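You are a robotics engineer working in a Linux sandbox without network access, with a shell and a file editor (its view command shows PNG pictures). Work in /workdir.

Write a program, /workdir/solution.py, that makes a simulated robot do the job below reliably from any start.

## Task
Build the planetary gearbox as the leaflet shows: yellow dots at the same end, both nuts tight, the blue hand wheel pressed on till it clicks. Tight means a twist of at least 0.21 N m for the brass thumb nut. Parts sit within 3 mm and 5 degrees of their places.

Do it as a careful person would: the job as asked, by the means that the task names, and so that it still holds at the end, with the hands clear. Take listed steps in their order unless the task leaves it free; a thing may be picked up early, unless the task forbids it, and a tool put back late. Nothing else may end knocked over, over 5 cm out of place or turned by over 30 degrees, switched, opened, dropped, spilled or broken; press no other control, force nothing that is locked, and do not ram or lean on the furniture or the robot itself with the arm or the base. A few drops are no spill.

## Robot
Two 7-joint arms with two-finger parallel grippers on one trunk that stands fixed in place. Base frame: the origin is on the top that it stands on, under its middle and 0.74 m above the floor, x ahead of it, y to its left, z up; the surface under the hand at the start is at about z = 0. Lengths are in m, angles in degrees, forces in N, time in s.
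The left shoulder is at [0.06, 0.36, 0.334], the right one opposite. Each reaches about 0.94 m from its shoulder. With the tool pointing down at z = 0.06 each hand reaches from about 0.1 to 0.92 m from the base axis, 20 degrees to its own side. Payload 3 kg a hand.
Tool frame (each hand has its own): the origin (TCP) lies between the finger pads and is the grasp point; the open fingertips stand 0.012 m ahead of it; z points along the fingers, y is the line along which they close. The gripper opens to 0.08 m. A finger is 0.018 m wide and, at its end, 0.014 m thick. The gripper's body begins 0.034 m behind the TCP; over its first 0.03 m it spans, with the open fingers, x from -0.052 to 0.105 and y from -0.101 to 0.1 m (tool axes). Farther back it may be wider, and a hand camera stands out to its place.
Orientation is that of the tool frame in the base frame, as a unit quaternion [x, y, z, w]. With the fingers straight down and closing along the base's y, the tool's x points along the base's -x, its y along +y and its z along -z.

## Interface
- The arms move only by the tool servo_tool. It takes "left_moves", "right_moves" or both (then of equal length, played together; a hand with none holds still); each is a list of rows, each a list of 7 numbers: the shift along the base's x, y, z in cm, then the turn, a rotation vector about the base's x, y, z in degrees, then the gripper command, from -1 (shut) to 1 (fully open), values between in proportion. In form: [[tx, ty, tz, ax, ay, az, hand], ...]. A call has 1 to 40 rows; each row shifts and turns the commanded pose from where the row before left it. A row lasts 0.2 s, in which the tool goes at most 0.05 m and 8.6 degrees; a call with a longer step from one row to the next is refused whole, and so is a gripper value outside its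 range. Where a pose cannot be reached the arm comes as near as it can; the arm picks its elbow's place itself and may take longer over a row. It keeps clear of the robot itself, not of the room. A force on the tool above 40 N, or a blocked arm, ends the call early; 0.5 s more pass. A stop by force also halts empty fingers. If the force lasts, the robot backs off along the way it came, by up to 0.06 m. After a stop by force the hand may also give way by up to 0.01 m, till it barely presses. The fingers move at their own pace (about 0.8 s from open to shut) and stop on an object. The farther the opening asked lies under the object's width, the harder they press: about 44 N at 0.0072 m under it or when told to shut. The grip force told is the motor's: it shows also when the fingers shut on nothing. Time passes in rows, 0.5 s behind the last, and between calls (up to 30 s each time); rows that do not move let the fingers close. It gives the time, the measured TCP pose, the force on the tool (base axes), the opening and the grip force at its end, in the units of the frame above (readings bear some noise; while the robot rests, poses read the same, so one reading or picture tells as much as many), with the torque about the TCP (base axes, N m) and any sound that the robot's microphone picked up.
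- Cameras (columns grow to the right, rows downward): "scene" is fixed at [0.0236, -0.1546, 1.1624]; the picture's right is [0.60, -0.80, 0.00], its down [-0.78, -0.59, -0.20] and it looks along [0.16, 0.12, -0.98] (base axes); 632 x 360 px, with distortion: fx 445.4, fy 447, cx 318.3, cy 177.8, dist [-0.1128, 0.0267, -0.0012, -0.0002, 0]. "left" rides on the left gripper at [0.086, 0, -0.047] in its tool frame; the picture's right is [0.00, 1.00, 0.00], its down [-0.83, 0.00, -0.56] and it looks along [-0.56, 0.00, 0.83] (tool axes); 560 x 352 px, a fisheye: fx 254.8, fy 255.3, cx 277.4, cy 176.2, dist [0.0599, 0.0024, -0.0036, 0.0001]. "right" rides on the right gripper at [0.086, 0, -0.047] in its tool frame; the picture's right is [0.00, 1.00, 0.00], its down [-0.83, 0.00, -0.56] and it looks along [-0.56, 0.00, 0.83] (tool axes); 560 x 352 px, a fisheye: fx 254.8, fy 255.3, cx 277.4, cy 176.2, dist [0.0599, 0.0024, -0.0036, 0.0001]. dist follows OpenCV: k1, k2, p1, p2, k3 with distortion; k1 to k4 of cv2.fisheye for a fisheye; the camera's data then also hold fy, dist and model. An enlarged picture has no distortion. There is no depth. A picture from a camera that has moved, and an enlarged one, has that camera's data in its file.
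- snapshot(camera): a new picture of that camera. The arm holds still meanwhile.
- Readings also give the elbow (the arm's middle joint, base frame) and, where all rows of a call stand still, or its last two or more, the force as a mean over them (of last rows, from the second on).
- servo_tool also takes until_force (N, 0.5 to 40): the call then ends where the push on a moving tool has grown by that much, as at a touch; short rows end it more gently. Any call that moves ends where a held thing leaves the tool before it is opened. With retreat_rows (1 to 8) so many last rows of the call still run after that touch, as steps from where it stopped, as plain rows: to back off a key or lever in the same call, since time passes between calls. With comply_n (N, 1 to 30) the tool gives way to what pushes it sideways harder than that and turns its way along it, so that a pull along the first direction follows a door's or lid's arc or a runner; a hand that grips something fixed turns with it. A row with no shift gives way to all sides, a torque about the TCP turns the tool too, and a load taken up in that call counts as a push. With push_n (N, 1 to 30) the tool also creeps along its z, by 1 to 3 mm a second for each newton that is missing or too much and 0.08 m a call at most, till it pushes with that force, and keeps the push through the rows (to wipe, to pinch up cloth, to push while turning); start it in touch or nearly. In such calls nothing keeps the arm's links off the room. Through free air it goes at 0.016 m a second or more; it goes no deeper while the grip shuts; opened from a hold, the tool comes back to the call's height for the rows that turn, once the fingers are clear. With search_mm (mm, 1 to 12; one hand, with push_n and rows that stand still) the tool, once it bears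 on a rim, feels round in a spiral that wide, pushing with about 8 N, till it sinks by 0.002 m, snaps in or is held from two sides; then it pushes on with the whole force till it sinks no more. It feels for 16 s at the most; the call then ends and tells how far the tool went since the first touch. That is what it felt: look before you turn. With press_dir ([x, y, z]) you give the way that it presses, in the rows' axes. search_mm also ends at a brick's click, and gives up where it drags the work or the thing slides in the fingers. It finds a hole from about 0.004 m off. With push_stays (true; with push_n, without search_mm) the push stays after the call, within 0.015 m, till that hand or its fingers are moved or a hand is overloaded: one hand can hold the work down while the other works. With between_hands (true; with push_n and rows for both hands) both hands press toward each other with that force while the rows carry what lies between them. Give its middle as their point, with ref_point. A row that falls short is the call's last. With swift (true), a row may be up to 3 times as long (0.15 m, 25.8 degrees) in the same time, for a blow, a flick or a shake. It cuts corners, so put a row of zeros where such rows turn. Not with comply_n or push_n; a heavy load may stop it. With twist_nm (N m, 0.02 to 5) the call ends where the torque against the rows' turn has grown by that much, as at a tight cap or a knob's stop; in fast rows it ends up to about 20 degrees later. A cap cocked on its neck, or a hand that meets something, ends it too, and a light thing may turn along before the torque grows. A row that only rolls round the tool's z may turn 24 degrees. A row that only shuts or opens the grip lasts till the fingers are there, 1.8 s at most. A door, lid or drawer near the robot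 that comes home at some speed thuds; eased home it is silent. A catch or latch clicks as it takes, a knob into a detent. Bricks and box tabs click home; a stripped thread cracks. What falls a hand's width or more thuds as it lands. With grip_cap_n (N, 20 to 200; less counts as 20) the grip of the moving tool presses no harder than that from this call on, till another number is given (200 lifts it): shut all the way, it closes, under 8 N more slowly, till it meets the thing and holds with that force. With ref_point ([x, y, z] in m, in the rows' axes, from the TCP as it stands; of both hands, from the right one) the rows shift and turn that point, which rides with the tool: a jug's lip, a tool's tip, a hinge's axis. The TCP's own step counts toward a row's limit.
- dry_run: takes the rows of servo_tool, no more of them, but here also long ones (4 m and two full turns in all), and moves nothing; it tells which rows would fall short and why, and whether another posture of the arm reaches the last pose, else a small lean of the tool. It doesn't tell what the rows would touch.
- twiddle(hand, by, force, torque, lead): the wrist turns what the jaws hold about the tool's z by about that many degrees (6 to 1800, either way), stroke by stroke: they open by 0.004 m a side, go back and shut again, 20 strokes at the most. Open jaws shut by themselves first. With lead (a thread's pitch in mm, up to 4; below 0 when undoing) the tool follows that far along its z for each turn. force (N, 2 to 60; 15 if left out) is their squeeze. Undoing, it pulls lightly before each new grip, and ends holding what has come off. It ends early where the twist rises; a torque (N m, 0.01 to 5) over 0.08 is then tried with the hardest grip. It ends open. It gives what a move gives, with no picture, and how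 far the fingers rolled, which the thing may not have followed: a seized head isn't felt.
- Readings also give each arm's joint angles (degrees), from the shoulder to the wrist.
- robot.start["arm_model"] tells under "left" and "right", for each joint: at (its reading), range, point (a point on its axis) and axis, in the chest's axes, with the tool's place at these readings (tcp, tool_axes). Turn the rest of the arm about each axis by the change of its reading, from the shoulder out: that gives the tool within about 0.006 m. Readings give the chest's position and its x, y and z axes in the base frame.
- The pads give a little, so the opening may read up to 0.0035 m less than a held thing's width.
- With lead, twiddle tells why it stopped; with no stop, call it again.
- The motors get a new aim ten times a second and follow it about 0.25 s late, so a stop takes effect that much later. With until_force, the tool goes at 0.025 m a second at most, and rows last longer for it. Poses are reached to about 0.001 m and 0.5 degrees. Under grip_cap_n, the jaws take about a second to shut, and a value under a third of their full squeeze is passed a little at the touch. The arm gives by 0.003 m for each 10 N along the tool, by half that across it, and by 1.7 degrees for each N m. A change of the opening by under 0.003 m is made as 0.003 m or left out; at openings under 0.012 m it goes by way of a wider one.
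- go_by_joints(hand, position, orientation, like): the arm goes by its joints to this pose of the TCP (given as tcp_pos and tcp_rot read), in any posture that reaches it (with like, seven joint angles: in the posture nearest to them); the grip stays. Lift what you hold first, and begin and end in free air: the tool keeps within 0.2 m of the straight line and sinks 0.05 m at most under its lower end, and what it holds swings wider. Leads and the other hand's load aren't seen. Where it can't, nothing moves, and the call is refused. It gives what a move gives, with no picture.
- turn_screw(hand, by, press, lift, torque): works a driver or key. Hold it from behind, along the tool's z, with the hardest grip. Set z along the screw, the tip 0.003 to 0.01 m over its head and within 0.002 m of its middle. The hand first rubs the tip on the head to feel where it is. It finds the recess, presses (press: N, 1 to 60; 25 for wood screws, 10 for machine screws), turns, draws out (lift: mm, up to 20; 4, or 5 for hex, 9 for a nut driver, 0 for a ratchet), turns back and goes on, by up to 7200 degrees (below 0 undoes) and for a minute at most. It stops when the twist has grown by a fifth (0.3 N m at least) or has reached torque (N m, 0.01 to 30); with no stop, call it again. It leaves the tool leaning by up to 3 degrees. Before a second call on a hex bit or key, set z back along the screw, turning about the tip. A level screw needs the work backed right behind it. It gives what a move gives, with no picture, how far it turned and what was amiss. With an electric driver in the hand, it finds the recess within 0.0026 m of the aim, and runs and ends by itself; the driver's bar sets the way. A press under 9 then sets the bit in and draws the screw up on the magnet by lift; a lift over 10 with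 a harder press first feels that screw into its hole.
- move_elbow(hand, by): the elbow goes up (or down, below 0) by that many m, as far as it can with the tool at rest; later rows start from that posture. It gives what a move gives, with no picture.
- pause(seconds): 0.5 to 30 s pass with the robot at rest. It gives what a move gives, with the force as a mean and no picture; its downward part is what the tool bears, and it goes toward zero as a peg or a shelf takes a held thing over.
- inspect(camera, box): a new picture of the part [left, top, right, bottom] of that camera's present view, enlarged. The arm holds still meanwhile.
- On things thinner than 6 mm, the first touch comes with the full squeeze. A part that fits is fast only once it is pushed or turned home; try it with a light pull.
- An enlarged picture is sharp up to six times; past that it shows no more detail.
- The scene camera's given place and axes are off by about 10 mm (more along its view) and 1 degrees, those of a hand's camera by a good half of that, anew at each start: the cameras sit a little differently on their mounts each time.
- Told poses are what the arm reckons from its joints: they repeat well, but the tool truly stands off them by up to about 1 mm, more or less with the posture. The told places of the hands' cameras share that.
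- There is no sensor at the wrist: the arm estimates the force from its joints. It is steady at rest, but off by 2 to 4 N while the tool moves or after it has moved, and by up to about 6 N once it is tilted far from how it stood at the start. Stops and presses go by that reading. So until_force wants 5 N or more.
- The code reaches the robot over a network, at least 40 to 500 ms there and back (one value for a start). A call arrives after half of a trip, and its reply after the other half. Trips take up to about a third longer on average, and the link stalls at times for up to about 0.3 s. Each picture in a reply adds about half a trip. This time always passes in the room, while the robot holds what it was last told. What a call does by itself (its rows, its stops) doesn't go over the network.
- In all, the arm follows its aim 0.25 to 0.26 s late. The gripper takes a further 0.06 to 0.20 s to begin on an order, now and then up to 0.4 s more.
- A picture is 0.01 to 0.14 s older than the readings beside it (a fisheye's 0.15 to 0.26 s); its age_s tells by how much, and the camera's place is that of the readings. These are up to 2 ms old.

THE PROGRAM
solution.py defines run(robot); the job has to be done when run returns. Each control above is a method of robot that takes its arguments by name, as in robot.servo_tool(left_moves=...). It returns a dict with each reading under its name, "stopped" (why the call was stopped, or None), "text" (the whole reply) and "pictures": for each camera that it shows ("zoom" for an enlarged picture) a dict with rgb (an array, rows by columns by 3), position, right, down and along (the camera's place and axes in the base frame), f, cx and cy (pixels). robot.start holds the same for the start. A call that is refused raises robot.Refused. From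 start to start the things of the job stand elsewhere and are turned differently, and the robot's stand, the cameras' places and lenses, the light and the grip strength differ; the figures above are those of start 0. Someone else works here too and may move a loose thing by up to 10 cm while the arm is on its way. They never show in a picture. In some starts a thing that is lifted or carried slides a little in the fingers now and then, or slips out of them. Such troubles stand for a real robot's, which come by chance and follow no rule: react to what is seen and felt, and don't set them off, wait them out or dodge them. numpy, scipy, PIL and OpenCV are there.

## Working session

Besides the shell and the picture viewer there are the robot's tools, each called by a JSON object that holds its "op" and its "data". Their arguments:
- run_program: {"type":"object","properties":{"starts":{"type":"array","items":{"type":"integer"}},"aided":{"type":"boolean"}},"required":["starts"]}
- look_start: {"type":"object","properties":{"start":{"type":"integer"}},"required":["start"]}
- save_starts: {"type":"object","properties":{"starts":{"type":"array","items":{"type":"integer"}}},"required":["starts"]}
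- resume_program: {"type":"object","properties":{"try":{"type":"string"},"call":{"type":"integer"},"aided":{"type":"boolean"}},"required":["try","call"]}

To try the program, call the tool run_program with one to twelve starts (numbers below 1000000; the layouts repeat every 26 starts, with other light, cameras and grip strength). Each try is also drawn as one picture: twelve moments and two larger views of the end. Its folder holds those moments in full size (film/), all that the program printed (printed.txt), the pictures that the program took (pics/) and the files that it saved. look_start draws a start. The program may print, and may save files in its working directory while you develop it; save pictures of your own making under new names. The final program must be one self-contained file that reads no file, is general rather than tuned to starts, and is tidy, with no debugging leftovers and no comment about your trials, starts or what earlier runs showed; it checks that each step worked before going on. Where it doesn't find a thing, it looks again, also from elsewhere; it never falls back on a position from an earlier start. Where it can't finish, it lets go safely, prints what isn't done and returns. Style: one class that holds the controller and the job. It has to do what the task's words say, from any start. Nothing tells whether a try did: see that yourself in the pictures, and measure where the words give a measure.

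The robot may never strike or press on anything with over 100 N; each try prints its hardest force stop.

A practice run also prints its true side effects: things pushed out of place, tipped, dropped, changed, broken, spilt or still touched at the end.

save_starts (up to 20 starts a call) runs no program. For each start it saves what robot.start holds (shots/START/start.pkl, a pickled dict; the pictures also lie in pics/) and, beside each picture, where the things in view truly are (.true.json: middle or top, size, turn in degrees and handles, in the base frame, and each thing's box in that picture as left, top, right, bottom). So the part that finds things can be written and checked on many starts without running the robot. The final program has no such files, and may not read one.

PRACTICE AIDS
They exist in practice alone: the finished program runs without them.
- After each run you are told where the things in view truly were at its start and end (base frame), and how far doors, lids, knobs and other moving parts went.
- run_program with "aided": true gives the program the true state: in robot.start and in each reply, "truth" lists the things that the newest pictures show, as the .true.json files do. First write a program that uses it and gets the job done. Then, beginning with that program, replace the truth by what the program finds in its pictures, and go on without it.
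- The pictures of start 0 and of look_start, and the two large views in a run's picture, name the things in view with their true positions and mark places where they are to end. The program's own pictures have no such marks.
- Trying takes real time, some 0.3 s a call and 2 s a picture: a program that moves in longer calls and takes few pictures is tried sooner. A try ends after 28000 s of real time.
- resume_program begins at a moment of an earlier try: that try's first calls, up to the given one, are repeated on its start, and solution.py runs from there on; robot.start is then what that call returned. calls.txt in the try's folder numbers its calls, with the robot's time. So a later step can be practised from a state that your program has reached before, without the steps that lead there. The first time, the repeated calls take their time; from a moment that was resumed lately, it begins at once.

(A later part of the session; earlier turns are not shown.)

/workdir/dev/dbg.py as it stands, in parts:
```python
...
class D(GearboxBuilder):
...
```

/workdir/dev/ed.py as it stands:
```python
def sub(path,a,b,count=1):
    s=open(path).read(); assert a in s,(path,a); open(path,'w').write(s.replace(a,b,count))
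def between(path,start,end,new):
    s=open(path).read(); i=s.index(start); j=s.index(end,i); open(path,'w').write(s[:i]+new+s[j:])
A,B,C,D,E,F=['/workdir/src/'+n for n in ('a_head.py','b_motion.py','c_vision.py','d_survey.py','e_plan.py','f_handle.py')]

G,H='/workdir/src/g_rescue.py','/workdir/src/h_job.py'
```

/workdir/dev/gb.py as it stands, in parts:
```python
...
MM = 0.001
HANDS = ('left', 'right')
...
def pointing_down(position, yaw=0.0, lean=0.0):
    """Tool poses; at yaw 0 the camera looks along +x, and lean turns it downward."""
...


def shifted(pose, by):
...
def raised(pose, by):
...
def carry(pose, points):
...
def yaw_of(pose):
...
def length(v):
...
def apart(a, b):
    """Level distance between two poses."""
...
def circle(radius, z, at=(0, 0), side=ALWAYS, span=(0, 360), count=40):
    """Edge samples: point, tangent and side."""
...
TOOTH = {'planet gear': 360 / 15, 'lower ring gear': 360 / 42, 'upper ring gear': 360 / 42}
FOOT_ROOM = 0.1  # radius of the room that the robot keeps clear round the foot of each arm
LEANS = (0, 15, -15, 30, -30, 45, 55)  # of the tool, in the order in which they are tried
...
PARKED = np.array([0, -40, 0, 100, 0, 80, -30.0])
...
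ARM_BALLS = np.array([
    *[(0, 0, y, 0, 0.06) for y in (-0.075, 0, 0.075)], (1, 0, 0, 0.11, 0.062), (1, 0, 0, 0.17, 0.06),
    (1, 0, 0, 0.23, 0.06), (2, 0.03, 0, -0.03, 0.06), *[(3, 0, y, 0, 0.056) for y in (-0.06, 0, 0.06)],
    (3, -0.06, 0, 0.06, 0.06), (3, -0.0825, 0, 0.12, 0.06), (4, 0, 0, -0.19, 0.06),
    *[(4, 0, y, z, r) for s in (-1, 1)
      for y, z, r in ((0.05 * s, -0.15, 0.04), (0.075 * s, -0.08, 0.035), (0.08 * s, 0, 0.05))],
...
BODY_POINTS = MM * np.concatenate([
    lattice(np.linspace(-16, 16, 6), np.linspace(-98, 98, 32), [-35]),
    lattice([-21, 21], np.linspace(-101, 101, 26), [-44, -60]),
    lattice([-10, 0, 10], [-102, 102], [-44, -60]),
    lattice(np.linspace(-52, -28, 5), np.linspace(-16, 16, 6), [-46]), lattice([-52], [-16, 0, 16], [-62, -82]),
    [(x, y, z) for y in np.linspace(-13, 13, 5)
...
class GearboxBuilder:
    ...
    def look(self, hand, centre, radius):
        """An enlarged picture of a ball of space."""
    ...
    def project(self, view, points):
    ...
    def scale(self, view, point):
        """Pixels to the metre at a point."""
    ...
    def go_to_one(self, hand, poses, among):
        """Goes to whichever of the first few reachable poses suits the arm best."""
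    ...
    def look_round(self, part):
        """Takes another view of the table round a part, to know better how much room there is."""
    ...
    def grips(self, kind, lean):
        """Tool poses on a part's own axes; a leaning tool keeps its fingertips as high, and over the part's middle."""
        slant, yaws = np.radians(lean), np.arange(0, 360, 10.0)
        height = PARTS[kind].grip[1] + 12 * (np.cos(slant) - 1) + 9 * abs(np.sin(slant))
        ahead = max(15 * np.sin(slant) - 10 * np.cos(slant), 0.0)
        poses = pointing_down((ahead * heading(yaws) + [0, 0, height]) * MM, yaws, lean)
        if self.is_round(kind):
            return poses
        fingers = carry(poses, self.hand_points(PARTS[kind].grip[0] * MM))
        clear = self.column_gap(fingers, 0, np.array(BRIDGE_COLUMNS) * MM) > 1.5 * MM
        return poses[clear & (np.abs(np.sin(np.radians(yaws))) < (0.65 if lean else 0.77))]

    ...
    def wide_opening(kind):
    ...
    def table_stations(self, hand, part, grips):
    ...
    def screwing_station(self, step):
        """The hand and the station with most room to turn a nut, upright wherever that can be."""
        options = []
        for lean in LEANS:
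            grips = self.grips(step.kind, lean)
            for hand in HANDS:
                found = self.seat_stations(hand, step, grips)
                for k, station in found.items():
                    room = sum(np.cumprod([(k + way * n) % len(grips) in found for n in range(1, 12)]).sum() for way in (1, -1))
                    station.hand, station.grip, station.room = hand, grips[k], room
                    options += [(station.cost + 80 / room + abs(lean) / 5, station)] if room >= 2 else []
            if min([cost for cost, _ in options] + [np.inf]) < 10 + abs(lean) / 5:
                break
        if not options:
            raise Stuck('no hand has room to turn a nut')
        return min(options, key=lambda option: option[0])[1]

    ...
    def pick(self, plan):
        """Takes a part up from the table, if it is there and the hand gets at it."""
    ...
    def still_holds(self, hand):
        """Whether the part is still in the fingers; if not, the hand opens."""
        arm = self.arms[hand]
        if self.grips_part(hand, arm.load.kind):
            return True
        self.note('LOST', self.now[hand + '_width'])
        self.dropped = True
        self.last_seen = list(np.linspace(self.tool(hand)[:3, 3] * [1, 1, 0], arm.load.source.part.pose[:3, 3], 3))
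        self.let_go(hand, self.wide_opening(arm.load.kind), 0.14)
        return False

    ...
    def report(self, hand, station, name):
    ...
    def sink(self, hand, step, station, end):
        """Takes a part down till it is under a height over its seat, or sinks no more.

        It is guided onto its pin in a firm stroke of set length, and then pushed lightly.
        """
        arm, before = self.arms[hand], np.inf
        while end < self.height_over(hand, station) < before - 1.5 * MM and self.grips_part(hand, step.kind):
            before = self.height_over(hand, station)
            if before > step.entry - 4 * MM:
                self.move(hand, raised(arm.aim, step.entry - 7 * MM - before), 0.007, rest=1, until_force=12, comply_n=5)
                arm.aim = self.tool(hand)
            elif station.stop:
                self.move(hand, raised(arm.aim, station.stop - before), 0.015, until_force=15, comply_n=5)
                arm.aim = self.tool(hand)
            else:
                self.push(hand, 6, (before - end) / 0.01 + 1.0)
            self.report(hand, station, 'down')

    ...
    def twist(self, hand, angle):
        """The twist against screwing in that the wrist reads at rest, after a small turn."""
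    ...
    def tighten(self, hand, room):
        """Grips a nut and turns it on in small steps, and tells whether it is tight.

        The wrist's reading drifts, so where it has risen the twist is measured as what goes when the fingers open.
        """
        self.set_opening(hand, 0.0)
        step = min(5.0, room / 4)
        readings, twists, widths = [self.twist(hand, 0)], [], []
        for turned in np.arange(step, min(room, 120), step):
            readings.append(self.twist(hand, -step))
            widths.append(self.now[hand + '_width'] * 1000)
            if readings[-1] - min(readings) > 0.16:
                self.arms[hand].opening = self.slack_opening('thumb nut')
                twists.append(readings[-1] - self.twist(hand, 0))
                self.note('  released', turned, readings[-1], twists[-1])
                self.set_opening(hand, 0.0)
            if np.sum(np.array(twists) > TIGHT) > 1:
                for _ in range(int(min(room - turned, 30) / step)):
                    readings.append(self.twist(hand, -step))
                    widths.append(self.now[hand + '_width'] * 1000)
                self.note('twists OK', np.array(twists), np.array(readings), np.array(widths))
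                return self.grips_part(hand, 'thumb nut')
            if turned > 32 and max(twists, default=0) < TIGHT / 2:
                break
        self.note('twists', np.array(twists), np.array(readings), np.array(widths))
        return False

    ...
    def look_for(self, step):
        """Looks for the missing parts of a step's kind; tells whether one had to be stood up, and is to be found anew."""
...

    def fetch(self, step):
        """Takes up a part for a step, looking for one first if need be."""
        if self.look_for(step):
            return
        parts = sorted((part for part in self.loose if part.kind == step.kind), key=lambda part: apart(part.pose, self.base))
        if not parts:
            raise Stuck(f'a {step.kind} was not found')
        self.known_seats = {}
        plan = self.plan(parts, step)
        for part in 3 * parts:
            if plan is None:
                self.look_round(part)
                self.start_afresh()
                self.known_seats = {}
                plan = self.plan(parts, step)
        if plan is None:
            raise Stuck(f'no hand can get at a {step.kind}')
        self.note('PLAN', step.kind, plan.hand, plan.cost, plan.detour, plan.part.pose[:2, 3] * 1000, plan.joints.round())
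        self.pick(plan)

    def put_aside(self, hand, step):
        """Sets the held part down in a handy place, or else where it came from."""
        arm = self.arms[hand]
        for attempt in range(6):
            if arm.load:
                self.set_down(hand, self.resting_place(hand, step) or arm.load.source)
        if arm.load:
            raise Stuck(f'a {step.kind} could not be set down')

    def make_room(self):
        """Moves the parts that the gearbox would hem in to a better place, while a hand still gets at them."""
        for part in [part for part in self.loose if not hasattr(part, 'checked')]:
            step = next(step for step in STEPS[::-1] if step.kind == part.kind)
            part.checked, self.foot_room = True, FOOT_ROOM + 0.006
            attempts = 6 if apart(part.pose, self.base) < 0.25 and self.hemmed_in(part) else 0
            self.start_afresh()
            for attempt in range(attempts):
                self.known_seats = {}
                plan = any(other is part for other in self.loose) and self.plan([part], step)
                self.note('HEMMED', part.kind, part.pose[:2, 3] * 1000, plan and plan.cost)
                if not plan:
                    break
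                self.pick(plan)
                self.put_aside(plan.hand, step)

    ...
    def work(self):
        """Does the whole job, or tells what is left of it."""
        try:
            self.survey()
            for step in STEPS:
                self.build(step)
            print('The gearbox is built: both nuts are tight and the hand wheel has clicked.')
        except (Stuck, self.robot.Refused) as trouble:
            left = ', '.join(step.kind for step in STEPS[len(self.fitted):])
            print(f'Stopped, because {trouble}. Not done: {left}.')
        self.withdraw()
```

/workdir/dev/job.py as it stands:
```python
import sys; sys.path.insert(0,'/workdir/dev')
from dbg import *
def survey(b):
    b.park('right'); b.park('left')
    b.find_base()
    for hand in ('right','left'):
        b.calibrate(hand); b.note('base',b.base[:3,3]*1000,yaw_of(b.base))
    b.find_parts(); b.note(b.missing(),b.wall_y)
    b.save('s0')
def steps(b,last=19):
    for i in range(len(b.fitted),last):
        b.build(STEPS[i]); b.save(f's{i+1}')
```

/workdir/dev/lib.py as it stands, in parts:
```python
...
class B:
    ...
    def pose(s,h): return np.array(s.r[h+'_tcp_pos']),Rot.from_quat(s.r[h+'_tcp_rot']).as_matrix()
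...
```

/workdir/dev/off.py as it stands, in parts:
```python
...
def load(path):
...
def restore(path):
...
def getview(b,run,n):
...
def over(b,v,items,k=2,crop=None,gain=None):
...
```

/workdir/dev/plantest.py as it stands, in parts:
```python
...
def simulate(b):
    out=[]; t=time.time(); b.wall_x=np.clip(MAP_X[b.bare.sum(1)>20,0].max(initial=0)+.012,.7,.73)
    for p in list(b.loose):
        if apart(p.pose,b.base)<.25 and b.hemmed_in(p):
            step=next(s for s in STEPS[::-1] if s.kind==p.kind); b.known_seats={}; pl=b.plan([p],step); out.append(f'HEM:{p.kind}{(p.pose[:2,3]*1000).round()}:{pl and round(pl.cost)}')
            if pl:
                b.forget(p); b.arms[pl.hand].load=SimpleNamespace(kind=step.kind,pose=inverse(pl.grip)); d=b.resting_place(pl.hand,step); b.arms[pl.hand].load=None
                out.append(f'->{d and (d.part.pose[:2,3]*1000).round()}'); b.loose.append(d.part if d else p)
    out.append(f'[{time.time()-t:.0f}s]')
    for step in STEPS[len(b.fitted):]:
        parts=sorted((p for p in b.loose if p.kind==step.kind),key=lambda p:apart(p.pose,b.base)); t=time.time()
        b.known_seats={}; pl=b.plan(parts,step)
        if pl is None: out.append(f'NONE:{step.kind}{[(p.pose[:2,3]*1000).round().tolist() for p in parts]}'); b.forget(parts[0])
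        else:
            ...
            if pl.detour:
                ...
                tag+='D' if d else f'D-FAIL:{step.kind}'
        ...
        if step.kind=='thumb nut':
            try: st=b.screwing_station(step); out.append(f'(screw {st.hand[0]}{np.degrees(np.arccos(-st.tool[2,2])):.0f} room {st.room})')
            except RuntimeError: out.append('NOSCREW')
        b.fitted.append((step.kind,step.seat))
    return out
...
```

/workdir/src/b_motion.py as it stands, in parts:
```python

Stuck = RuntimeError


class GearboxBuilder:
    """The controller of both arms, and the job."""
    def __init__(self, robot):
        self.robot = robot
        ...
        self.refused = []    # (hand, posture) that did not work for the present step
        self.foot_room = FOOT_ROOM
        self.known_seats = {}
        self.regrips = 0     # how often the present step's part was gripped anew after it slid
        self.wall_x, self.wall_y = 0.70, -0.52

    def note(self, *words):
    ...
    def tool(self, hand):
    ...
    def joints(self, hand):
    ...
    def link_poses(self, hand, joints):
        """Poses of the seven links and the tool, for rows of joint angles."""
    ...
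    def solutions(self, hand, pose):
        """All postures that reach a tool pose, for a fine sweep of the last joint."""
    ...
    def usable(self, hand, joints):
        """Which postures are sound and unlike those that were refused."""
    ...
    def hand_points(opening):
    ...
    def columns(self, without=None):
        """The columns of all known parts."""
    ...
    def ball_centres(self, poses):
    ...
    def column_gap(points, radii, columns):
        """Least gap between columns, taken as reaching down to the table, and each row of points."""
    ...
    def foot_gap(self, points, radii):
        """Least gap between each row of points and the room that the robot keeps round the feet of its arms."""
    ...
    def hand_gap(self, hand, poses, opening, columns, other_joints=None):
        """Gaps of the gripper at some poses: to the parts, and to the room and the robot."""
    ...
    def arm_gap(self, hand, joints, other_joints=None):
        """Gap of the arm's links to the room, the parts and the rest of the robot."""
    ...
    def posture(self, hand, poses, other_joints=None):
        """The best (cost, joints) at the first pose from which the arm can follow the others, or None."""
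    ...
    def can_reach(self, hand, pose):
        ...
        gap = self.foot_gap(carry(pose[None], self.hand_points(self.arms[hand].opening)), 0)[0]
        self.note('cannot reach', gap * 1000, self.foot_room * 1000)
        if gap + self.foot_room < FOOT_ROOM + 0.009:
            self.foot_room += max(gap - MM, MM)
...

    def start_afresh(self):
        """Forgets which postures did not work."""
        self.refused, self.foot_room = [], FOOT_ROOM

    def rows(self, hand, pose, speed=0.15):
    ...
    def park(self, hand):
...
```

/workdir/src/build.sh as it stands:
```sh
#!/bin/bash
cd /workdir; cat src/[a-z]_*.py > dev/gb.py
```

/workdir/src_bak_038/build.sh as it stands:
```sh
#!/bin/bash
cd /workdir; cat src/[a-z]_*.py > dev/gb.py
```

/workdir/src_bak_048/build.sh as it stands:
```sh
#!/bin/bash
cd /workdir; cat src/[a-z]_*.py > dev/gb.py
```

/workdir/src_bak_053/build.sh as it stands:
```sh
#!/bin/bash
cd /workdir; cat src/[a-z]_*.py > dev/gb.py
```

```bash
cd /workdir; export OMP_NUM_THREADS=1; cat > dev/t5.py <<'EOF'
import sys; sys.path.insert(0,'dev')
from off import *
b=restore('runs/043_start8/s0.pkl'); print(b.arms['left'].links*1000)
p=min(b.loose,key=lambda p:length(p.pose[:2,3]-[.179,-.329])); b.loose=[p]
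T=p.pose@b.grips(p.kind,55)
for k in (0,1,2,3,4,35):
  for hand in HANDS:
    Q=b.solutions(hand,T[k]); Q=Q[b.usable(hand,Q)]
    if not len(Q): continue
    q=Q[b.arm_gap(hand,Q,PARKED).argmax()]; c=b.ball_centres(b.link_poses(hand,q))[0]
    g=np.array([b.column_gap(c[i][None,None],ARM_BALLS[i,4],b.columns())[0] for i in range(len(c))])
    print(k,hand,q.round(),[(ARM_BALLS[i].tolist(),round(g[i]*1000)) for i in np.argsort(g)[:3]])
EOF
python3 dev/t5.py; cat dev/p1.txt dev/p2.txt | sort -n | tail -n 11
```

```text
[[  0.     0.     0.  ]
 [  0.    -0.01 316.04]
 [ 82.49   0.02  -0.04]
 [-82.57  -0.07 383.98]
 [  0.     0.     0.  ]
 [-88.02  -0.01 107.02]
 [ -0.01  -0.02 100.  ]]
0 left [ 99.  94. -76.  59. 123. 118.  45.] [([7.0, 0.0, 0.072, -0.125, 0.032], -5), ([7.0, 0.0, -0.04, -0.125, 0.032], -1), ([5.0, -0.088, 0.0, 0.04, 0.046], 1)]
0 right [-147.  -20.  159.  163.   19.   55.   -9.] [([7.0, 0.0, 0.072, -0.125, 0.032], -5), ([7.0, 0.0, -0.04, -0.125, 0.032], -1), ([5.0, -0.088, 0.0, 0.04, 0.046], 1)]
1 left [107.  96. -78.  73. 132. 117.  49.] [([7.0, 0.0, -0.072, -0.125, 0.032], -9), ([7.0, 0.0, -0.04, -0.125, 0.032], 1), ([7.0, 0.0, 0.072, -0.125, 0.032], 4)]
1 right [ 161.  -21. -155.  163.  -12.   54.   11.] [([7.0, 0.0, -0.072, -0.125, 0.032], -9), ([7.0, 0.0, -0.04, -0.125, 0.032], 1), ([7.0, 0.0, 0.072, -0.125, 0.032], 4)]
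2 left [113.  91. -73.  83. 131. 110.  51.] [([7.0, 0.0, -0.072, -0.125, 0.032], -15), ([5.0, -0.088, 0.0, 0.04, 0.046], 0), ([7.0, 0.0, 0.0, -0.125, 0.046], 11)]
2 right [ 127.  -38. -128.  160.  -41.   67.   31.] [([7.0, 0.0, -0.072, -0.125, 0.032], -15), ([5.0, -0.088, 0.0, 0.04, 0.046], 0), ([7.0, 0.0, 0.0, -0.125, 0.046], 12)]
3 left [71. 54. -2. 89. 75. 58. 45.] [([5.0, -0.088, 0.0, 0.04, 0.046], -14), ([7.0, 0.0, -0.072, -0.125, 0.032], 1), ([7.0, 0.0, 0.0, -0.125, 0.046], 3)]
3 right [-131.  -20.  159.  164.    4.   53.   -9.] [([5.0, -0.088, 0.0, 0.04, 0.046], -14), ([7.0, 0.0, -0.072, -0.125, 0.032], 1), ([7.0, 0.0, 0.0, -0.125, 0.046], 3)]
4 left [61. 52. 13. 95. 75. 43. 45.] [([5.0, -0.088, 0.0, 0.04, 0.046], -12), ([7.0, 0.0, 0.0, -0.125, 0.046], 5), ([5.0, -0.088, 0.0, -0.01, 0.046], 15)]
4 right [ 160.  -25. -143.  163.  -34.   60.   17.] [([5.0, -0.088, 0.0, 0.04, 0.046], -12), ([7.0, 0.0, 0.0, -0.125, 0.046], 5), ([5.0, -0.088, 0.0, -0.01, 0.046], 15)]
35 right [-73. -93. 116. 156.  76. 122. -51.] [([5.0, -0.088, 0.0, 0.04, 0.046], -16), ([7.0, 0.0, 0.0, -0.125, 0.046], -7), ([7.0, 0.0, 0.072, -0.125, 0.032], 5)]
5 048_start31 [13s] l2 l2 l3 l2 l1 l3 l5/15 l2 l3 l2 r4/15 r3/15 l7/30 r12/55D l4 l2 l4/15 (screw l0 room 22) l9/30 (screw l0 room 22) l1
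6 046_start58 [11s] r2 r2 r2 r3 l1 l3 r4 l2 r2 r5/15 l8/30 r3/15 r4 l8/30 r3 l1 r3 (screw l0 room 22) r16/55D (screw r0 room 22) l2
7 048_start33 [9s] r3 r2 r3 r3 l2 l5 l7/15 l3 r5/15 r8/30 r10/30 r2 l4 l4/15 r3 r3 l2 (screw r0 room 22) r4 (screw r0 room 13) l4
8 043_start8/ HEM:spacer sleeve[ 179. -329.]:None [5s] l2 l1 l3 l2 l1 l4 r5/15 l3 l4 l3/15 l3/15 r3/15 r8/30 NONE:spacer sleeve[[179.0, -329.0]] l10/30 r14/55D r5/15 (screw l0 room 22) l11/30 (screw l0 room 22) l1
9 039_start9/ [11s] r4 r3 r2 r2 l2 r5 l4 l3 l3/15 r5/15 r5/15 r1 l3 l2 r3 l2 l2 (screw r0 room 22) r2 (screw r0 room 22) l3
10 046_start62 [11s] r3 r2 r2 r5/15 l1 l4 r4 l2 r1 r3 r12/55D r2 l4/15 l4/15 r4 l2 l1 (screw r0 room 22) l5/15 (screw l0 room 22) l2
11 048_start37 [10s] l2 l2 l3 l4/15 l1 l3 l3 l2 l3/15 l4/15 r4/15 r3/15 l2 r5/15 l3 l4/15 l1 (screw l0 room 22) r11/45D (screw l0 room 22) r3
12 048_start38 [6s] l3 l2 l3 l3 l1 l3 l4 l2 l3/15 r7/30 r8/30 r3/15 l1 r4/15 l3 l3 l2 (screw l0 room 22) r3/15 (screw l0 room 22) l1
13 048_start65 [5s] l4/15 l1 l2 l3/15 l1 l4 l4 l2 r3/15 r2 r5/15 r3 l2 l4/15 l2 l2 l1 (screw l0 room 22) l5/15 (screw l0 room 22) l1
14 046_start66 [5s] l3 l2 r3 l5/15 l2/15 l4 l4 l2 r3/15 r5/15 r5/15 r3 l2 r5/15 r4 l3 l2 (screw l0 room 22) l4/15 (screw l0 room 22) l1
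16 046_start68 [5s] l3 l2 r3 l3/15 l1 l3 l4 l2 r3 r2 r5/15 r3 r1 l3/15 r4 l1 l2 (screw l0 room 22) r12/45D (screw l0 room 22) l1
```

View /workdir/runs/054_start76/film/09_1106s.png

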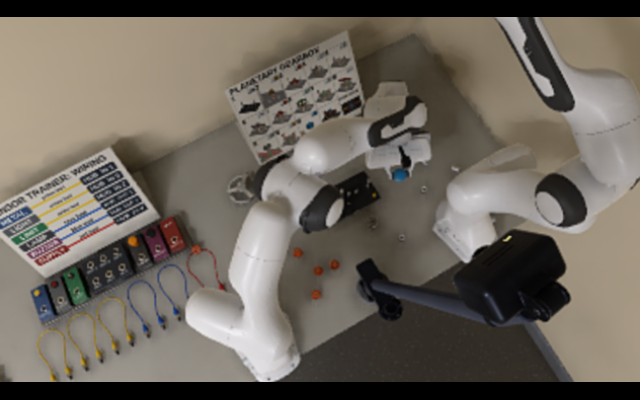

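```bash
cd /workdir; pkill -f planall; cat > solution.py <<'EOF'
import os; os.environ['OMP_NUM_THREADS']='1'; os.environ['OPENBLAS_NUM_THREADS']='1'
import sys; sys.path.insert(0,'/workdir/dev')
from job import *
def run(robot):
    b=D(robot,'/workdir/runs/028_start0/s0.pkl')
    for h in HANDS: b.arms[h].aim=b.tool(h)
    b.park('left'); b.park('right')
    c=np.array([.36,.08,.2])
    print(b.go_to_one('left',[pointing_down(c,0,0)],1))
    eye=c+[0,-.33,.14]; P=[]
    for yaw in (90,):
        T=pointing_down([0,0,0],yaw,-56); T=shifted(T,eye-(T@b.arms['right'].mount)[:3,3]); P.append(T)
    print(b.go_to_one('right',P,1))
    for yaw in (0,90,180,270):
        print(b.go_to_one('left',[pointing_down(c,yaw,0)],1),b.joints('left').round())
        b.look('right',c+[0,0,.13],.17)
EOF
grep -n "saved s0" runs/028_start0/log.txt
```

```text
6:[68 110s] saved s0 86
```

{"op": "run_program", "data": {"starts": [0], "aided": true}}

```text
start 0: the program ran to its end; ended at 28 s after 17 calls; force stops 0; side effects: none; picture: runs/055_start0/film.png
truly, at the start (base frame, m): gearbox base middle [0.322, -0.176, 0.049], turned -95.0 degrees; sun gear middle [0.148, -0.177, 0.01], turned -163.0 degrees; planet gear middle [0.146, -0.106, 0.01], turned 93.0 degrees; planet gear middle [0.082, 0.112, 0.01], turned 41.0 degrees; planet gear middle [0.113, 0.231, 0.01], turned -78.0 degrees; planet gear middle [0.236, 0.016, 0.01], turned 73.0 degrees; planet gear middle [0.205, 0.101, 0.01], turned -20.0 degrees; planet gear middle [0.285, 0.104, 0.01], turned -113.0 degrees; lower ring gear middle [0.429, 0.053, 0.032], turned -1.0 degrees; upper ring gear middle [0.434, -0.533, 0.027], turned 29.0 degrees; pin bridge middle [0.443, -0.113, 0.013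], turned -86.0 degrees; bearing bridge middle [0.447, -0.318, 0.004], turned 105.0 degrees; spacer sleeve middle [0.182, -0.552, 0.013], turned -77.0 degrees; spacer sleeve middle [0.361, -0.369, 0.013], turned 50.0 degrees; spacer sleeve middle [0.203, -0.507, 0.013], turned -124.0 degrees; spacer sleeve middle [0.147, -0.253, 0.013], turned -114.0 degrees
truly, at the end (base frame, m): gearbox base middle [0.322, -0.176, 0.049], turned -95.0 degrees; sun gear middle [0.148, -0.177, 0.01], turned -163.0 degrees; planet gear middle [0.146, -0.106, 0.01], turned 93.0 degrees; planet gear middle [0.082, 0.112, 0.01], turned 41.0 degrees; planet gear middle [0.113, 0.231, 0.01], turned -78.0 degrees; planet gear middle [0.236, 0.016, 0.01], turned 73.0 degrees; planet gear middle [0.205, 0.101, 0.01], turned -20.0 degrees; planet gear middle [0.285, 0.104, 0.01], turned -113.0 degrees; lower ring gear middle [0.429, 0.053, 0.032], turned -1.0 degrees; upper ring gear middle [0.434, -0.533, 0.027], turned 29.0 degrees; pin bridge middle [0.443, -0.113, 0.013], turned -86.0 degrees; bearing bridge middle [0.447, -0.318, 0.004], turned 105.0 degrees; spacer sleeve middle [0.361, -0.369, 0.013], turned 50.0 degrees; spacer sleeve middle [0.203, -0.507, 0.013], turned -124.0 degrees; spacer sleeve middle [0.147, -0.253, 0.013], turned -114.0 degrees; ball bearing middle [0.245, -0.358, 0.006], turned -93.0 degrees
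True
True
True [ 34. -11.   9. 153.   3.  38.  41.]
True [-27. -32.  73. 150.  43.  49. 102.]
True [  42.  -11.    1.  153.    0.   38. -137.]
True [ 41. -11.   2. 153.   1.  38. -48.]
```

```bash
cd /workdir; export OMP_NUM_THREADS=1; cat > dev/t5.py <<'EOF'
import sys; sys.path.insert(0,'dev')
from off import *
b=restore('runs/028_start0/s0.pkl'); R=sorted(glob.glob('runs/055_start0/view*.pkl')); ims=[]
for f in R:
    v=getview(b,'055_start0',int(f[-7:-4])); im=over(b,v,[],k=1)
    c=b.ball_centres(b.link_poses('left',v.joints['left']))[0]
    for p,ball in zip(c,ARM_BALLS):
        if ball[0]>=5: cv2.circle(im,tuple(b.project(v,p[None])[0].round().astype(int).tolist()),int(ball[4]*b.scale(v,p)),(0,0,255) if ball[2]>0 else (0,255,0) if ball[2]==0 else (255,0,0),1)
    T=b.link_poses('left',v.joints['left'])[0,7]
    for q in b.project(v,carry(T,BODY_POINTS)): cv2.circle(im,tuple(q.round().astype(int).tolist()),1,(0,255,255),-1)
    ims.append(im); print(im.shape)
cv2.imwrite('dev/m.png',np.concatenate([np.concatenate(ims[:2],1),np.concatenate(ims[2:],1)],0))
EOF
python3 dev/t5.py
```

```text
(560, 560, 3)
(560, 560, 3)
(560, 560, 3)
(560, 560, 3)
```

View /workdir/dev/m.png

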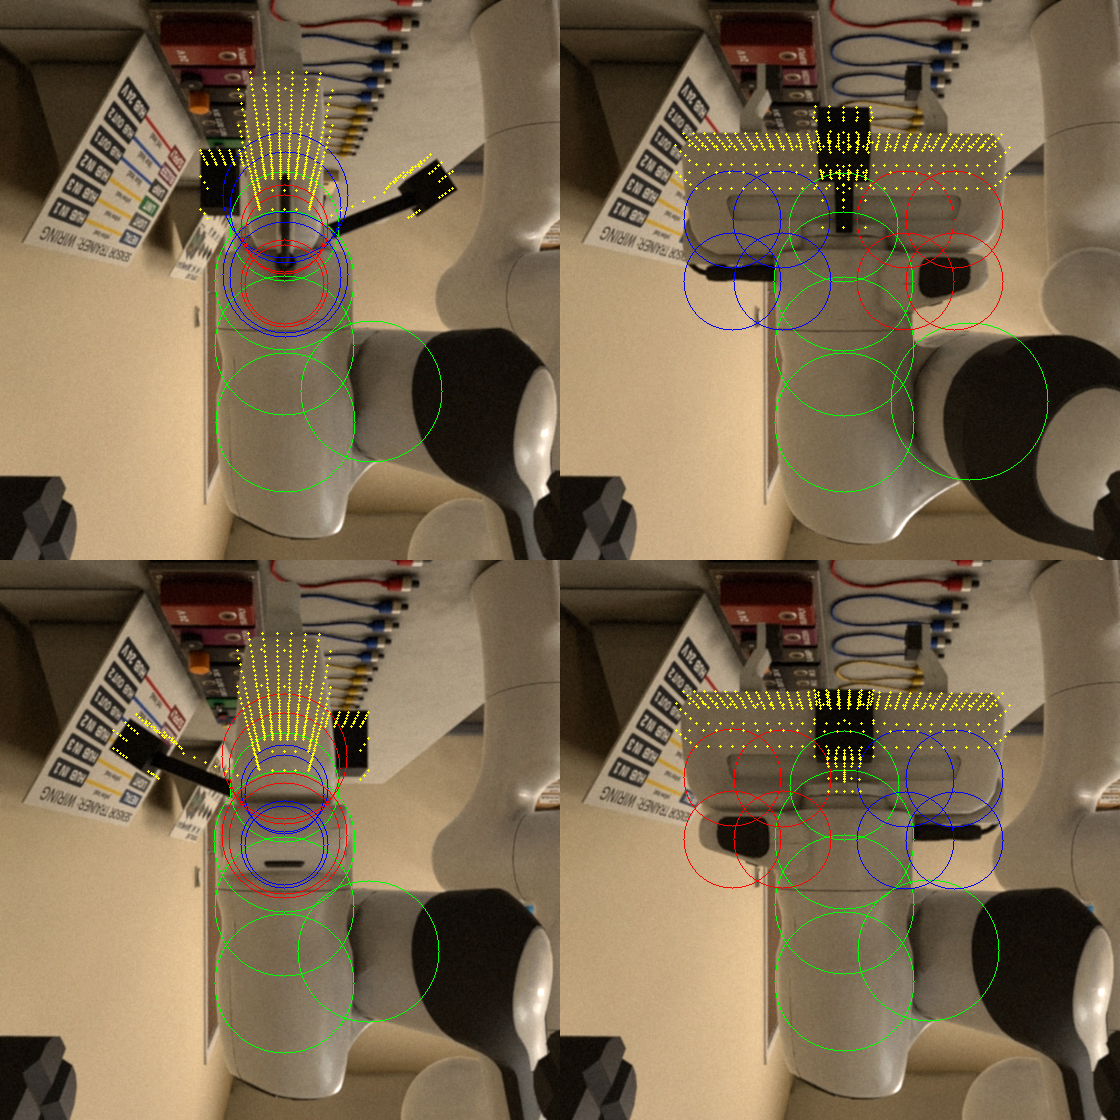

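```bash
cd /workdir; python3 - <<'EOF'
import sys; sys.path.insert(0,'dev')
from ed import *
between(A,"    (5, 0, 0, 0, 0.055)","ARM_LINKS =","""    (5, 0, 0, 0, 0.055), *[(5, -0.088, 0, z, 0.046) for z in (-0.04, 0, 0.04)],
    (7, 0, 0, -0.13, 0.046), (7, 0, 0, -0.09, 0.036), *[(7, 0, y, -0.08, 0.03) for y in (-0.074, -0.04, 0.04, 0.074)],
    (7, 0, 0.04, -0.125, 0.032), (7, 0, 0.068, -0.126, 0.028), (7, 0, -0.055, -0.11, 0.018), (7, 0, -0.085, -0.11, 0.018)])
""")
EOF
bash src/build.sh; export OMP_NUM_THREADS=1; timeout 550 python3 dev/plantest.py 8 15 18 > dev/p1.txt 2>&1 & timeout 550 python3 dev/plantest.py 17 21 19 3 > dev/p2.txt 2>&1; wait; cat dev/p1.txt dev/p2.txt
```

```text
8 HEM:spacer sleeve[ 179. -329.]:12 ->[ 370. -120.] [13s] l2 l1 l3 l2 l1 l4 l3 l3 l4 l3/15 l3/15 r3/15 r5/15 r8/30 l10/30 r14/55D r5/15 (screw l0 room 22) l11/30 (screw l0 room 22) l1
15 HEM:spacer sleeve[ 155. -300.]:None [8s] l3 l2 l2 l5/15 l1 r5/15 r12/45D l3 l3/15 r4/15 l3/15 r3/15 r12/55D NONE:spacer sleeve[[155.0, -300.0]] l5/15 l2 l2 (screw l0 room 22) r7/30 (screw l0 room 22) l1
18 [4s] l7/15 l3 l4/15 l5/15 l2 l4 l7/15 l4 l3 l4/15 l4/15 r8/30 r7/30 r14/45 r10/15D r10/30 r7/30 (screw l0 room 22) r10D (screw r45 room 13) l3
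17 [7s] l4/15 l3 r3 r4 l1 l3 l4 l2 r4/15 r3 l13/55D r2 l2 l6/15 l2 l2 l1 (screw l0 room 22) r3/15 (screw l0 room 22) l1
21 [7s] l4 l3/15 r4/15 l4/15 l1 l3 l4 l2 r3/15 r5/15 r7/15 r3/15 l5/15 l13/55D l2 l2 r4 (screw l0 room 22) l1 (screw l0 room 22) l1
19 HEM:spacer sleeve[ 161. -260.]:5 ->[280. -60.] [6s] l2 l2 l2 l2 l1 l4 r5/15 l2 l4/15 l3/15 r5/15 r5/15 r7/30 l9/30 l3 l5/15 l2 (screw l0 room 22) r4 (screw l0 room 22) l1
3 [2s] l5/15 l4/15 l4/15 r9D l2 l9/30 l4 l3 l5/15 l6/15 r10/15D r7/30 l10/30 l10/30 l3 l4 l8/30 (screw l30 room 8) l2 (screw l0 room 21) l2
```

```bash
cd /workdir; export OMP_NUM_THREADS=1; grep -E "PLAN spacer|HEMM|cannot" runs/046_start41/log.txt | cut -c1-150; grep -A6 HEMM runs/046_start41/log.txt | cut -c1-150; grep -n -A3 "def foot_gap" src_bak_048/b_motion.py | cut -c1-170; cat > dev/t5.py <<'EOF'
import sys; sys.path.insert(0,'dev')
from off import *
b=restore('runs/046_start41/s0.pkl'); print(b.base[:2,3]*1000,yaw_of(b.base),b.wall_y)
p=min(b.loose,key=lambda p:length(p.pose[:2,3]-[.155,-.3]))
print([(q.kind,(q.pose[:2,3]*1000).round(1)) for q in b.loose if apart(q.pose,p.pose)<.2])
for lean in LEANS:
    g=b.grips(p.kind,lean); T=p.pose@g
    for hand in HANDS:
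        pts=carry(T,b.hand_points(b.wide_opening(p.kind)))
        parts,room=b.hand_gap(hand,T,b.wide_opening(p.kind),b.columns(without=p),PARKED); fg=b.foot_gap(pts,0)
        ok=np.flatnonzero((parts>-.003)&(room>-.002))
        if len(ok): print(lean,hand,[(int(k*10),int(parts[k]*1000),round(room[k]*1000,1),bool(b.posture(hand,[raised(T[k],.08),T[k]],PARKED))) for k in ok])
EOF
python3 dev/t5.py | sed 's/np.float64//g'
```

```text
[182 300s 316r] PLAN spacer sleeve right 5.39 False [ 320.68 -395.25] [ -3. -12.  -4. 171.  -9.  36.  -9.]
[203 337s 358r] PLAN spacer sleeve right 11.86 True [ 120.91 -475.18] [-26.  -1. -30. 166.  -6.  70.  -1.]
[218 367s 389r] PLAN spacer sleeve left 3.27 False [370. -30.] [ 48.  15.   4. 138.  -2.  27. -27.]
[343 578s 650r] PLAN spacer sleeve right 11.97 True [  68.02 -543.94] [-43.  -9. -25. 170. -32.  62.  -9.]
[358 608s 673r] PLAN spacer sleeve right 2.02 False [400. -60.] [ 36.  10.   5. 146.  -2.  24. -47.]
[378 640s 719r] PLAN spacer sleeve left 13.52 True [ 155.73 -299.69] [ 32.  50.  45. 106.  40.  36.  61.]
[395 674s 744r] PLAN spacer sleeve left 1.35 False [400. -60.] [ 47.  20.   4. 129.  -3.  31.  73.]
189:    def foot_gap(self, points, radii):
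190-        """Least gap between each row of points and the room that the robot keeps round the feet of its arms."""
191-        return self.column_gap(points, radii, np.array([[*arm.shoulder[:2], 0.098, 0, 0.155] for arm in self.arms.values()]))
192-
[ 277.97 -154.05] 0.04302041365150171 -0.7224999999999999
[('spacer sleeve', array([ 320.7, -395.2])), ('spacer sleeve', array([ 120.9, -475.2])), ('thumb nut', array([ 339.5, -345.1])), ('spacer sleeve', array([ 155.7, -299.7])), ('ball bearing', array([ 258.9, -307.1]))]
55 left [(20, 14, (2.1), True), (30, 14, (5.3), False), (40, 14, (3.6), False), (50, 14, (-0.7), True)]
55 right [(20, 14, (2.1), True), (30, 14, (5.3), False), (40, 14, (3.6), False), (50, 14, (-0.7), True)]
```

```bash
cd /workdir; export OMP_NUM_THREADS=1; cat > dev/t5.py <<'EOF'
import sys; sys.path.insert(0,'dev')
from off import *
b=restore('runs/046_start41/s0.pkl')
p=min(b.loose,key=lambda p:length(p.pose[:2,3]-[.155,-.3]))
T=p.pose@b.grips(p.kind,55)
for k in (2,3,4):
  for hand in HANDS:
    Q=b.solutions(hand,T[k]); Q=Q[b.usable(hand,Q)]
    if not len(Q): continue
    q=Q[b.arm_gap(hand,Q,PARKED).argmax()]; c=b.ball_centres(b.link_poses(hand,q))[0]
    g=np.array([b.column_gap(c[i][None,None],ARM_BALLS[i,4],b.columns())[0] for i in range(len(c))])
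    print(k,hand,q.round(),b.arm_gap(hand,q[None],PARKED)*1000,[(ARM_BALLS[i].tolist(),round(g[i]*1000),(c[i]*1000).round()) for i in np.argsort(g)[:2]])
EOF
python3 dev/t5.py
```

```text
2 left [32. 66. 46. 96. 20. 42. 63.] [25.9] [([4.0, 0.0, 0.08, 0.0, 0.05], 8, array([ 299., -126.,  123.])), ([7.0, 0.0, 0.068, -0.126, 0.028], 16, array([ 236., -198.,  103.]))]
2 right [ 114.  -60. -121.  160.  -56.   81.   49.] [25.93] [([7.0, 0.0, 0.068, -0.126, 0.028], 16, array([ 236., -198.,  103.])), ([7.0, 0.0, 0.074, -0.08, 0.03], 20, array([ 198., -205.,   76.]))]
3 left [-127.  -51. -158.   99.   62.   44.   45.] [6.31] [([7.0, 0.0, 0.068, -0.126, 0.028], 0, array([ 217., -186.,  102.])), ([7.0, 0.0, 0.04, -0.125, 0.032], 22, array([ 230., -211.,  102.]))]
3 right [-76. -39. 127. 162.  43.  67. -33.] [6.21] [([7.0, 0.0, 0.068, -0.126, 0.028], 0, array([ 217., -186.,  103.])), ([7.0, 0.0, 0.04, -0.125, 0.032], 22, array([ 230., -211.,  102.]))]
4 left [-127.  -49. -157.  103.   74.   37.   41.] [1.85] [([7.0, 0.0, 0.068, -0.126, 0.028], -1, array([ 196., -177.,  102.])), ([7.0, 0.0, 0.04, -0.125, 0.032], 9, array([ 213., -199.,  102.]))]
4 right [-33. -94. 119. 157.  72. 115. -61.] [1.94] [([7.0, 0.0, 0.068, -0.126, 0.028], -1, array([ 196., -177.,  103.])), ([7.0, 0.0, 0.04, -0.125, 0.032], 9, array([ 213., -199.,  102.]))]
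```

```bash
cd /workdir; python3 - <<'EOF'
import sys; sys.path.insert(0,'dev')
from ed import *
sub(A,"FOOT_ROOM = 0.1  # radius of the room that the robot keeps clear round the foot of each arm",
      "FOOT_ROOM = (0.098, 0.107)  # radius that the robot keeps clear round the foot of each arm: least and greatest")
sub(B,"        self.foot_room = FOOT_ROOM\n        self.known_seats = {}\n","        self.foot_room = FOOT_ROOM[0]\n        self.first_yaw = 0.0  # of the grips that are tried\n        self.known_seats = {}\n")
sub(B,"if gap + self.foot_room < FOOT_ROOM + 0.009:","if gap + self.foot_room < FOOT_ROOM[1] + 2 * MM:")
sub(B,'''        """Forgets which postures did not work."""
        self.refused, self.foot_room = [], FOOT_ROOM
''','''        """Forgets which postures did not work, and tries other grips."""
        self.refused, self.foot_room, self.known_seats = [], FOOT_ROOM[0], {}
        self.first_yaw = (self.first_yaw + 3.8) % 10
''')
sub(E,"slant, yaws = np.radians(lean), np.arange(0, 360, 10.0)","slant, yaws = np.radians(lean), self.first_yaw + np.arange(0, 360, 10.0)")
between(H,"    def fetch(self, step):","    def put_aside(",'''    def find_plan(self, parts, step):
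        """A plan for one of some parts, or None; before giving up, it looks at the table round them again."""
        self.known_seats = {}
        plan = self.plan(parts, step)
        for part in 3 * parts:
            if plan is None:
                self.look_round(part)
                self.start_afresh()
                plan = self.plan(parts, step)
        return plan

    def fetch(self, step):
        """Takes up a part for a step, looking for one first if need be."""
        if self.look_for(step):
            return
        parts = sorted((part for part in self.loose if part.kind == step.kind), key=lambda part: apart(part.pose, self.base))
        if not parts:
            raise Stuck(f'a {step.kind} was not found')
        plan = self.find_plan(parts, step)
        if plan is None:
            raise Stuck(f'no hand can get at a {step.kind}')
        self.note('PLAN', step.kind, plan.hand, plan.cost, plan.detour, plan.part.pose[:2, 3] * 1000, plan.joints.round())
        self.pick(plan)

''')
sub(H,"part.checked, self.foot_room = True, FOOT_ROOM + 0.006","part.checked, self.foot_room = True, FOOT_ROOM[1]")
sub(H,'''                self.known_seats = {}
                plan = any(other is part for other in self.loose) and self.plan([part], step)
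''','''                plan = any(other is part for other in self.loose) and self.find_plan([part], step)
''')
# dev leftovers out of the source
sub(E,"station.hand, station.grip, station.room = hand, grips[k], room","station.hand, station.grip = hand, grips[k]")
sub('/workdir/dev/plantest.py'," room {st.room})",")")
sub(F,"readings, twists, widths = [self.twist(hand, 0)], [], []","readings, twists = [self.twist(hand, 0)], []")
s=open(F).read()
s=s.replace("                    widths.append(self.now[hand + '_width'] * 1000)\n","").replace("            widths.append(self.now[hand + '_width'] * 1000)\n","").replace(", np.array(widths))",")")
open(F,'w').write(s)
sub(F,"""                    readings.append(self.twist(hand, -step))
                self.note('twists OK', np.array(twists), np.array(readings))
""","""                    self.twist(hand, -step)
                self.note('twists OK', np.array(twists), np.array(readings))
                print(f'The nut took a twist of {max(twists):.2f} N m.')
""")
sub(F,"        self.dropped = True\n","        print(f'The {arm.load.kind} slipped out of the fingers.')\n        self.dropped = True\n")
sub(H,"except (Stuck, self.robot.Refused) as trouble:\n","except Exception as trouble:\n            self.note('TROUBLE', __import__('traceback').format_exc())\n")
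EOF
cat > dev/release.py <<'EOF'
import re,glob,ast
s=''.join(open(f).read() for f in sorted(glob.glob('/workdir/src/[a-z]_*.py')))
s=re.sub(r"    def note\(self, \*words\):\n        pass\n\n","",s)
s=re.sub(r"    def report\(self.*?\n\n","",s,flags=re.S)
s=''.join(l for l in s.splitlines(True) if 'self.note(' not in l and 'self.report(' not in l)
s=s.replace("Stuck = RuntimeError\n\n\n","").replace("Stuck","RuntimeError")
s+="\n\ndef run(robot):\n    GearboxBuilder(robot).work()\n"
ast.parse(s); open('/workdir/dev/release_out.py','w').write(s)
print(len(s.splitlines()),'lines; longest',max(map(len,s.splitlines())))
EOF
bash src/build.sh; python3 dev/release.py; python3 -m pyflakes dev/release_out.py; awk 'length>130{print FNR": "length}' dev/release_out.py | wc -l;  export OMP_NUM_THREADS=1; timeout 550 python3 dev/plantest.py 15 > dev/p1.txt 2>&1 & timeout 550 python3 dev/plantest.py 8 > dev/p2.txt 2>&1; wait; cat dev/p1.txt dev/p2.txt
```

```text
1978 lines; longest 145
3
15 HEM:spacer sleeve[ 155. -300.]:None [5s] l3 l2 l2 l5/15 l1 r5/15 r12/55D l3 l3/15 r4/15 l3/15 r3/15 r12/45D NONE:spacer sleeve[[155.0, -300.0]] l5/15 l2 l2 (screw l0) r7/30 (screw l0) l1
8 HEM:spacer sleeve[ 179. -329.]:12 ->[ 370. -120.] [6s] l2 l1 l3 l2 l1 l4 l3 l3 l4 l3/15 l3/15 r3/15 r5/15 r8/30 l10/30 r14/55D r5/15 (screw l0) l10/30 (screw l0) l1
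python3.13: No module named pyflakes
```

```bash
cd /workdir; export OMP_NUM_THREADS=1; cat > dev/t5.py <<'EOF'
import sys; sys.path.insert(0,'dev')
from off import *
for f in ('046_start41','043_start15'):
    b=restore(f'runs/{f}/s0.pkl')
    p=min(b.loose,key=lambda p:length(p.pose[:2,3]-[.155,-.3])); print(f,p.pose[:2,3]*1000)
    for i in range(4):
        g=b.grips(p.kind,55); print(b.first_yaw,[(h,k,round(s.cost,1)) for h in HANDS for k,s in b.table_stations(h,p,g).items()], (b.foot_gap(carry((p.pose@g)[1:5],b.hand_points(b.wide_opening(p.kind))),0)*1000).round(1)); b.start_afresh()
EOF
python3 dev/t5.py | sed 's/np.float64//g; s/np.int64//g'
```

```text
046_start41 [ 155.73 -299.69]
0.0 [('left', (2), (2.9)), ('right', (2), (3.2))] [-1.   4.1  7.3  5.6]
3.8 [('left', (2), (2.6)), ('left', (4), (3.2)), ('right', (2), (2.9)), ('right', (4), (3.5))] [0.9 5.4 7.5 4.3]
7.6 [('left', (2), (2.7)), ('right', (2), (3.0))] [3.  6.5 6.3 2.6]
1.3999999999999986 [('left', (2), (2.8)), ('right', (2), (3.1))] [-0.3  4.6  7.7  5.2]
043_start15 [ 154.63 -300.33]
0.0 [] [-2.1  3.   6.1  4.4]
3.8 [('left', (2), (2.9)), ('left', (4), (3.3)), ('right', (2), (3.2)), ('right', (4), (3.6))] [-0.1  4.3  6.3  3.2]
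7.6 [('left', (2), (3.0)), ('right', (2), (3.3))] [1.9 5.4 5.1 1.4]
1.3999999999999986 [('left', (2), (3.0)), ('left', (4), (3.5)), ('right', (2), (3.3)), ('right', (4), (3.7))] [-1.4  3.5  6.6  4. ]
```

```bash
cd /workdir; cp dev/driver.py solution.py; rm -rf src_bak_053; cp -r src src_bak_056
```

```text
(no output)
```

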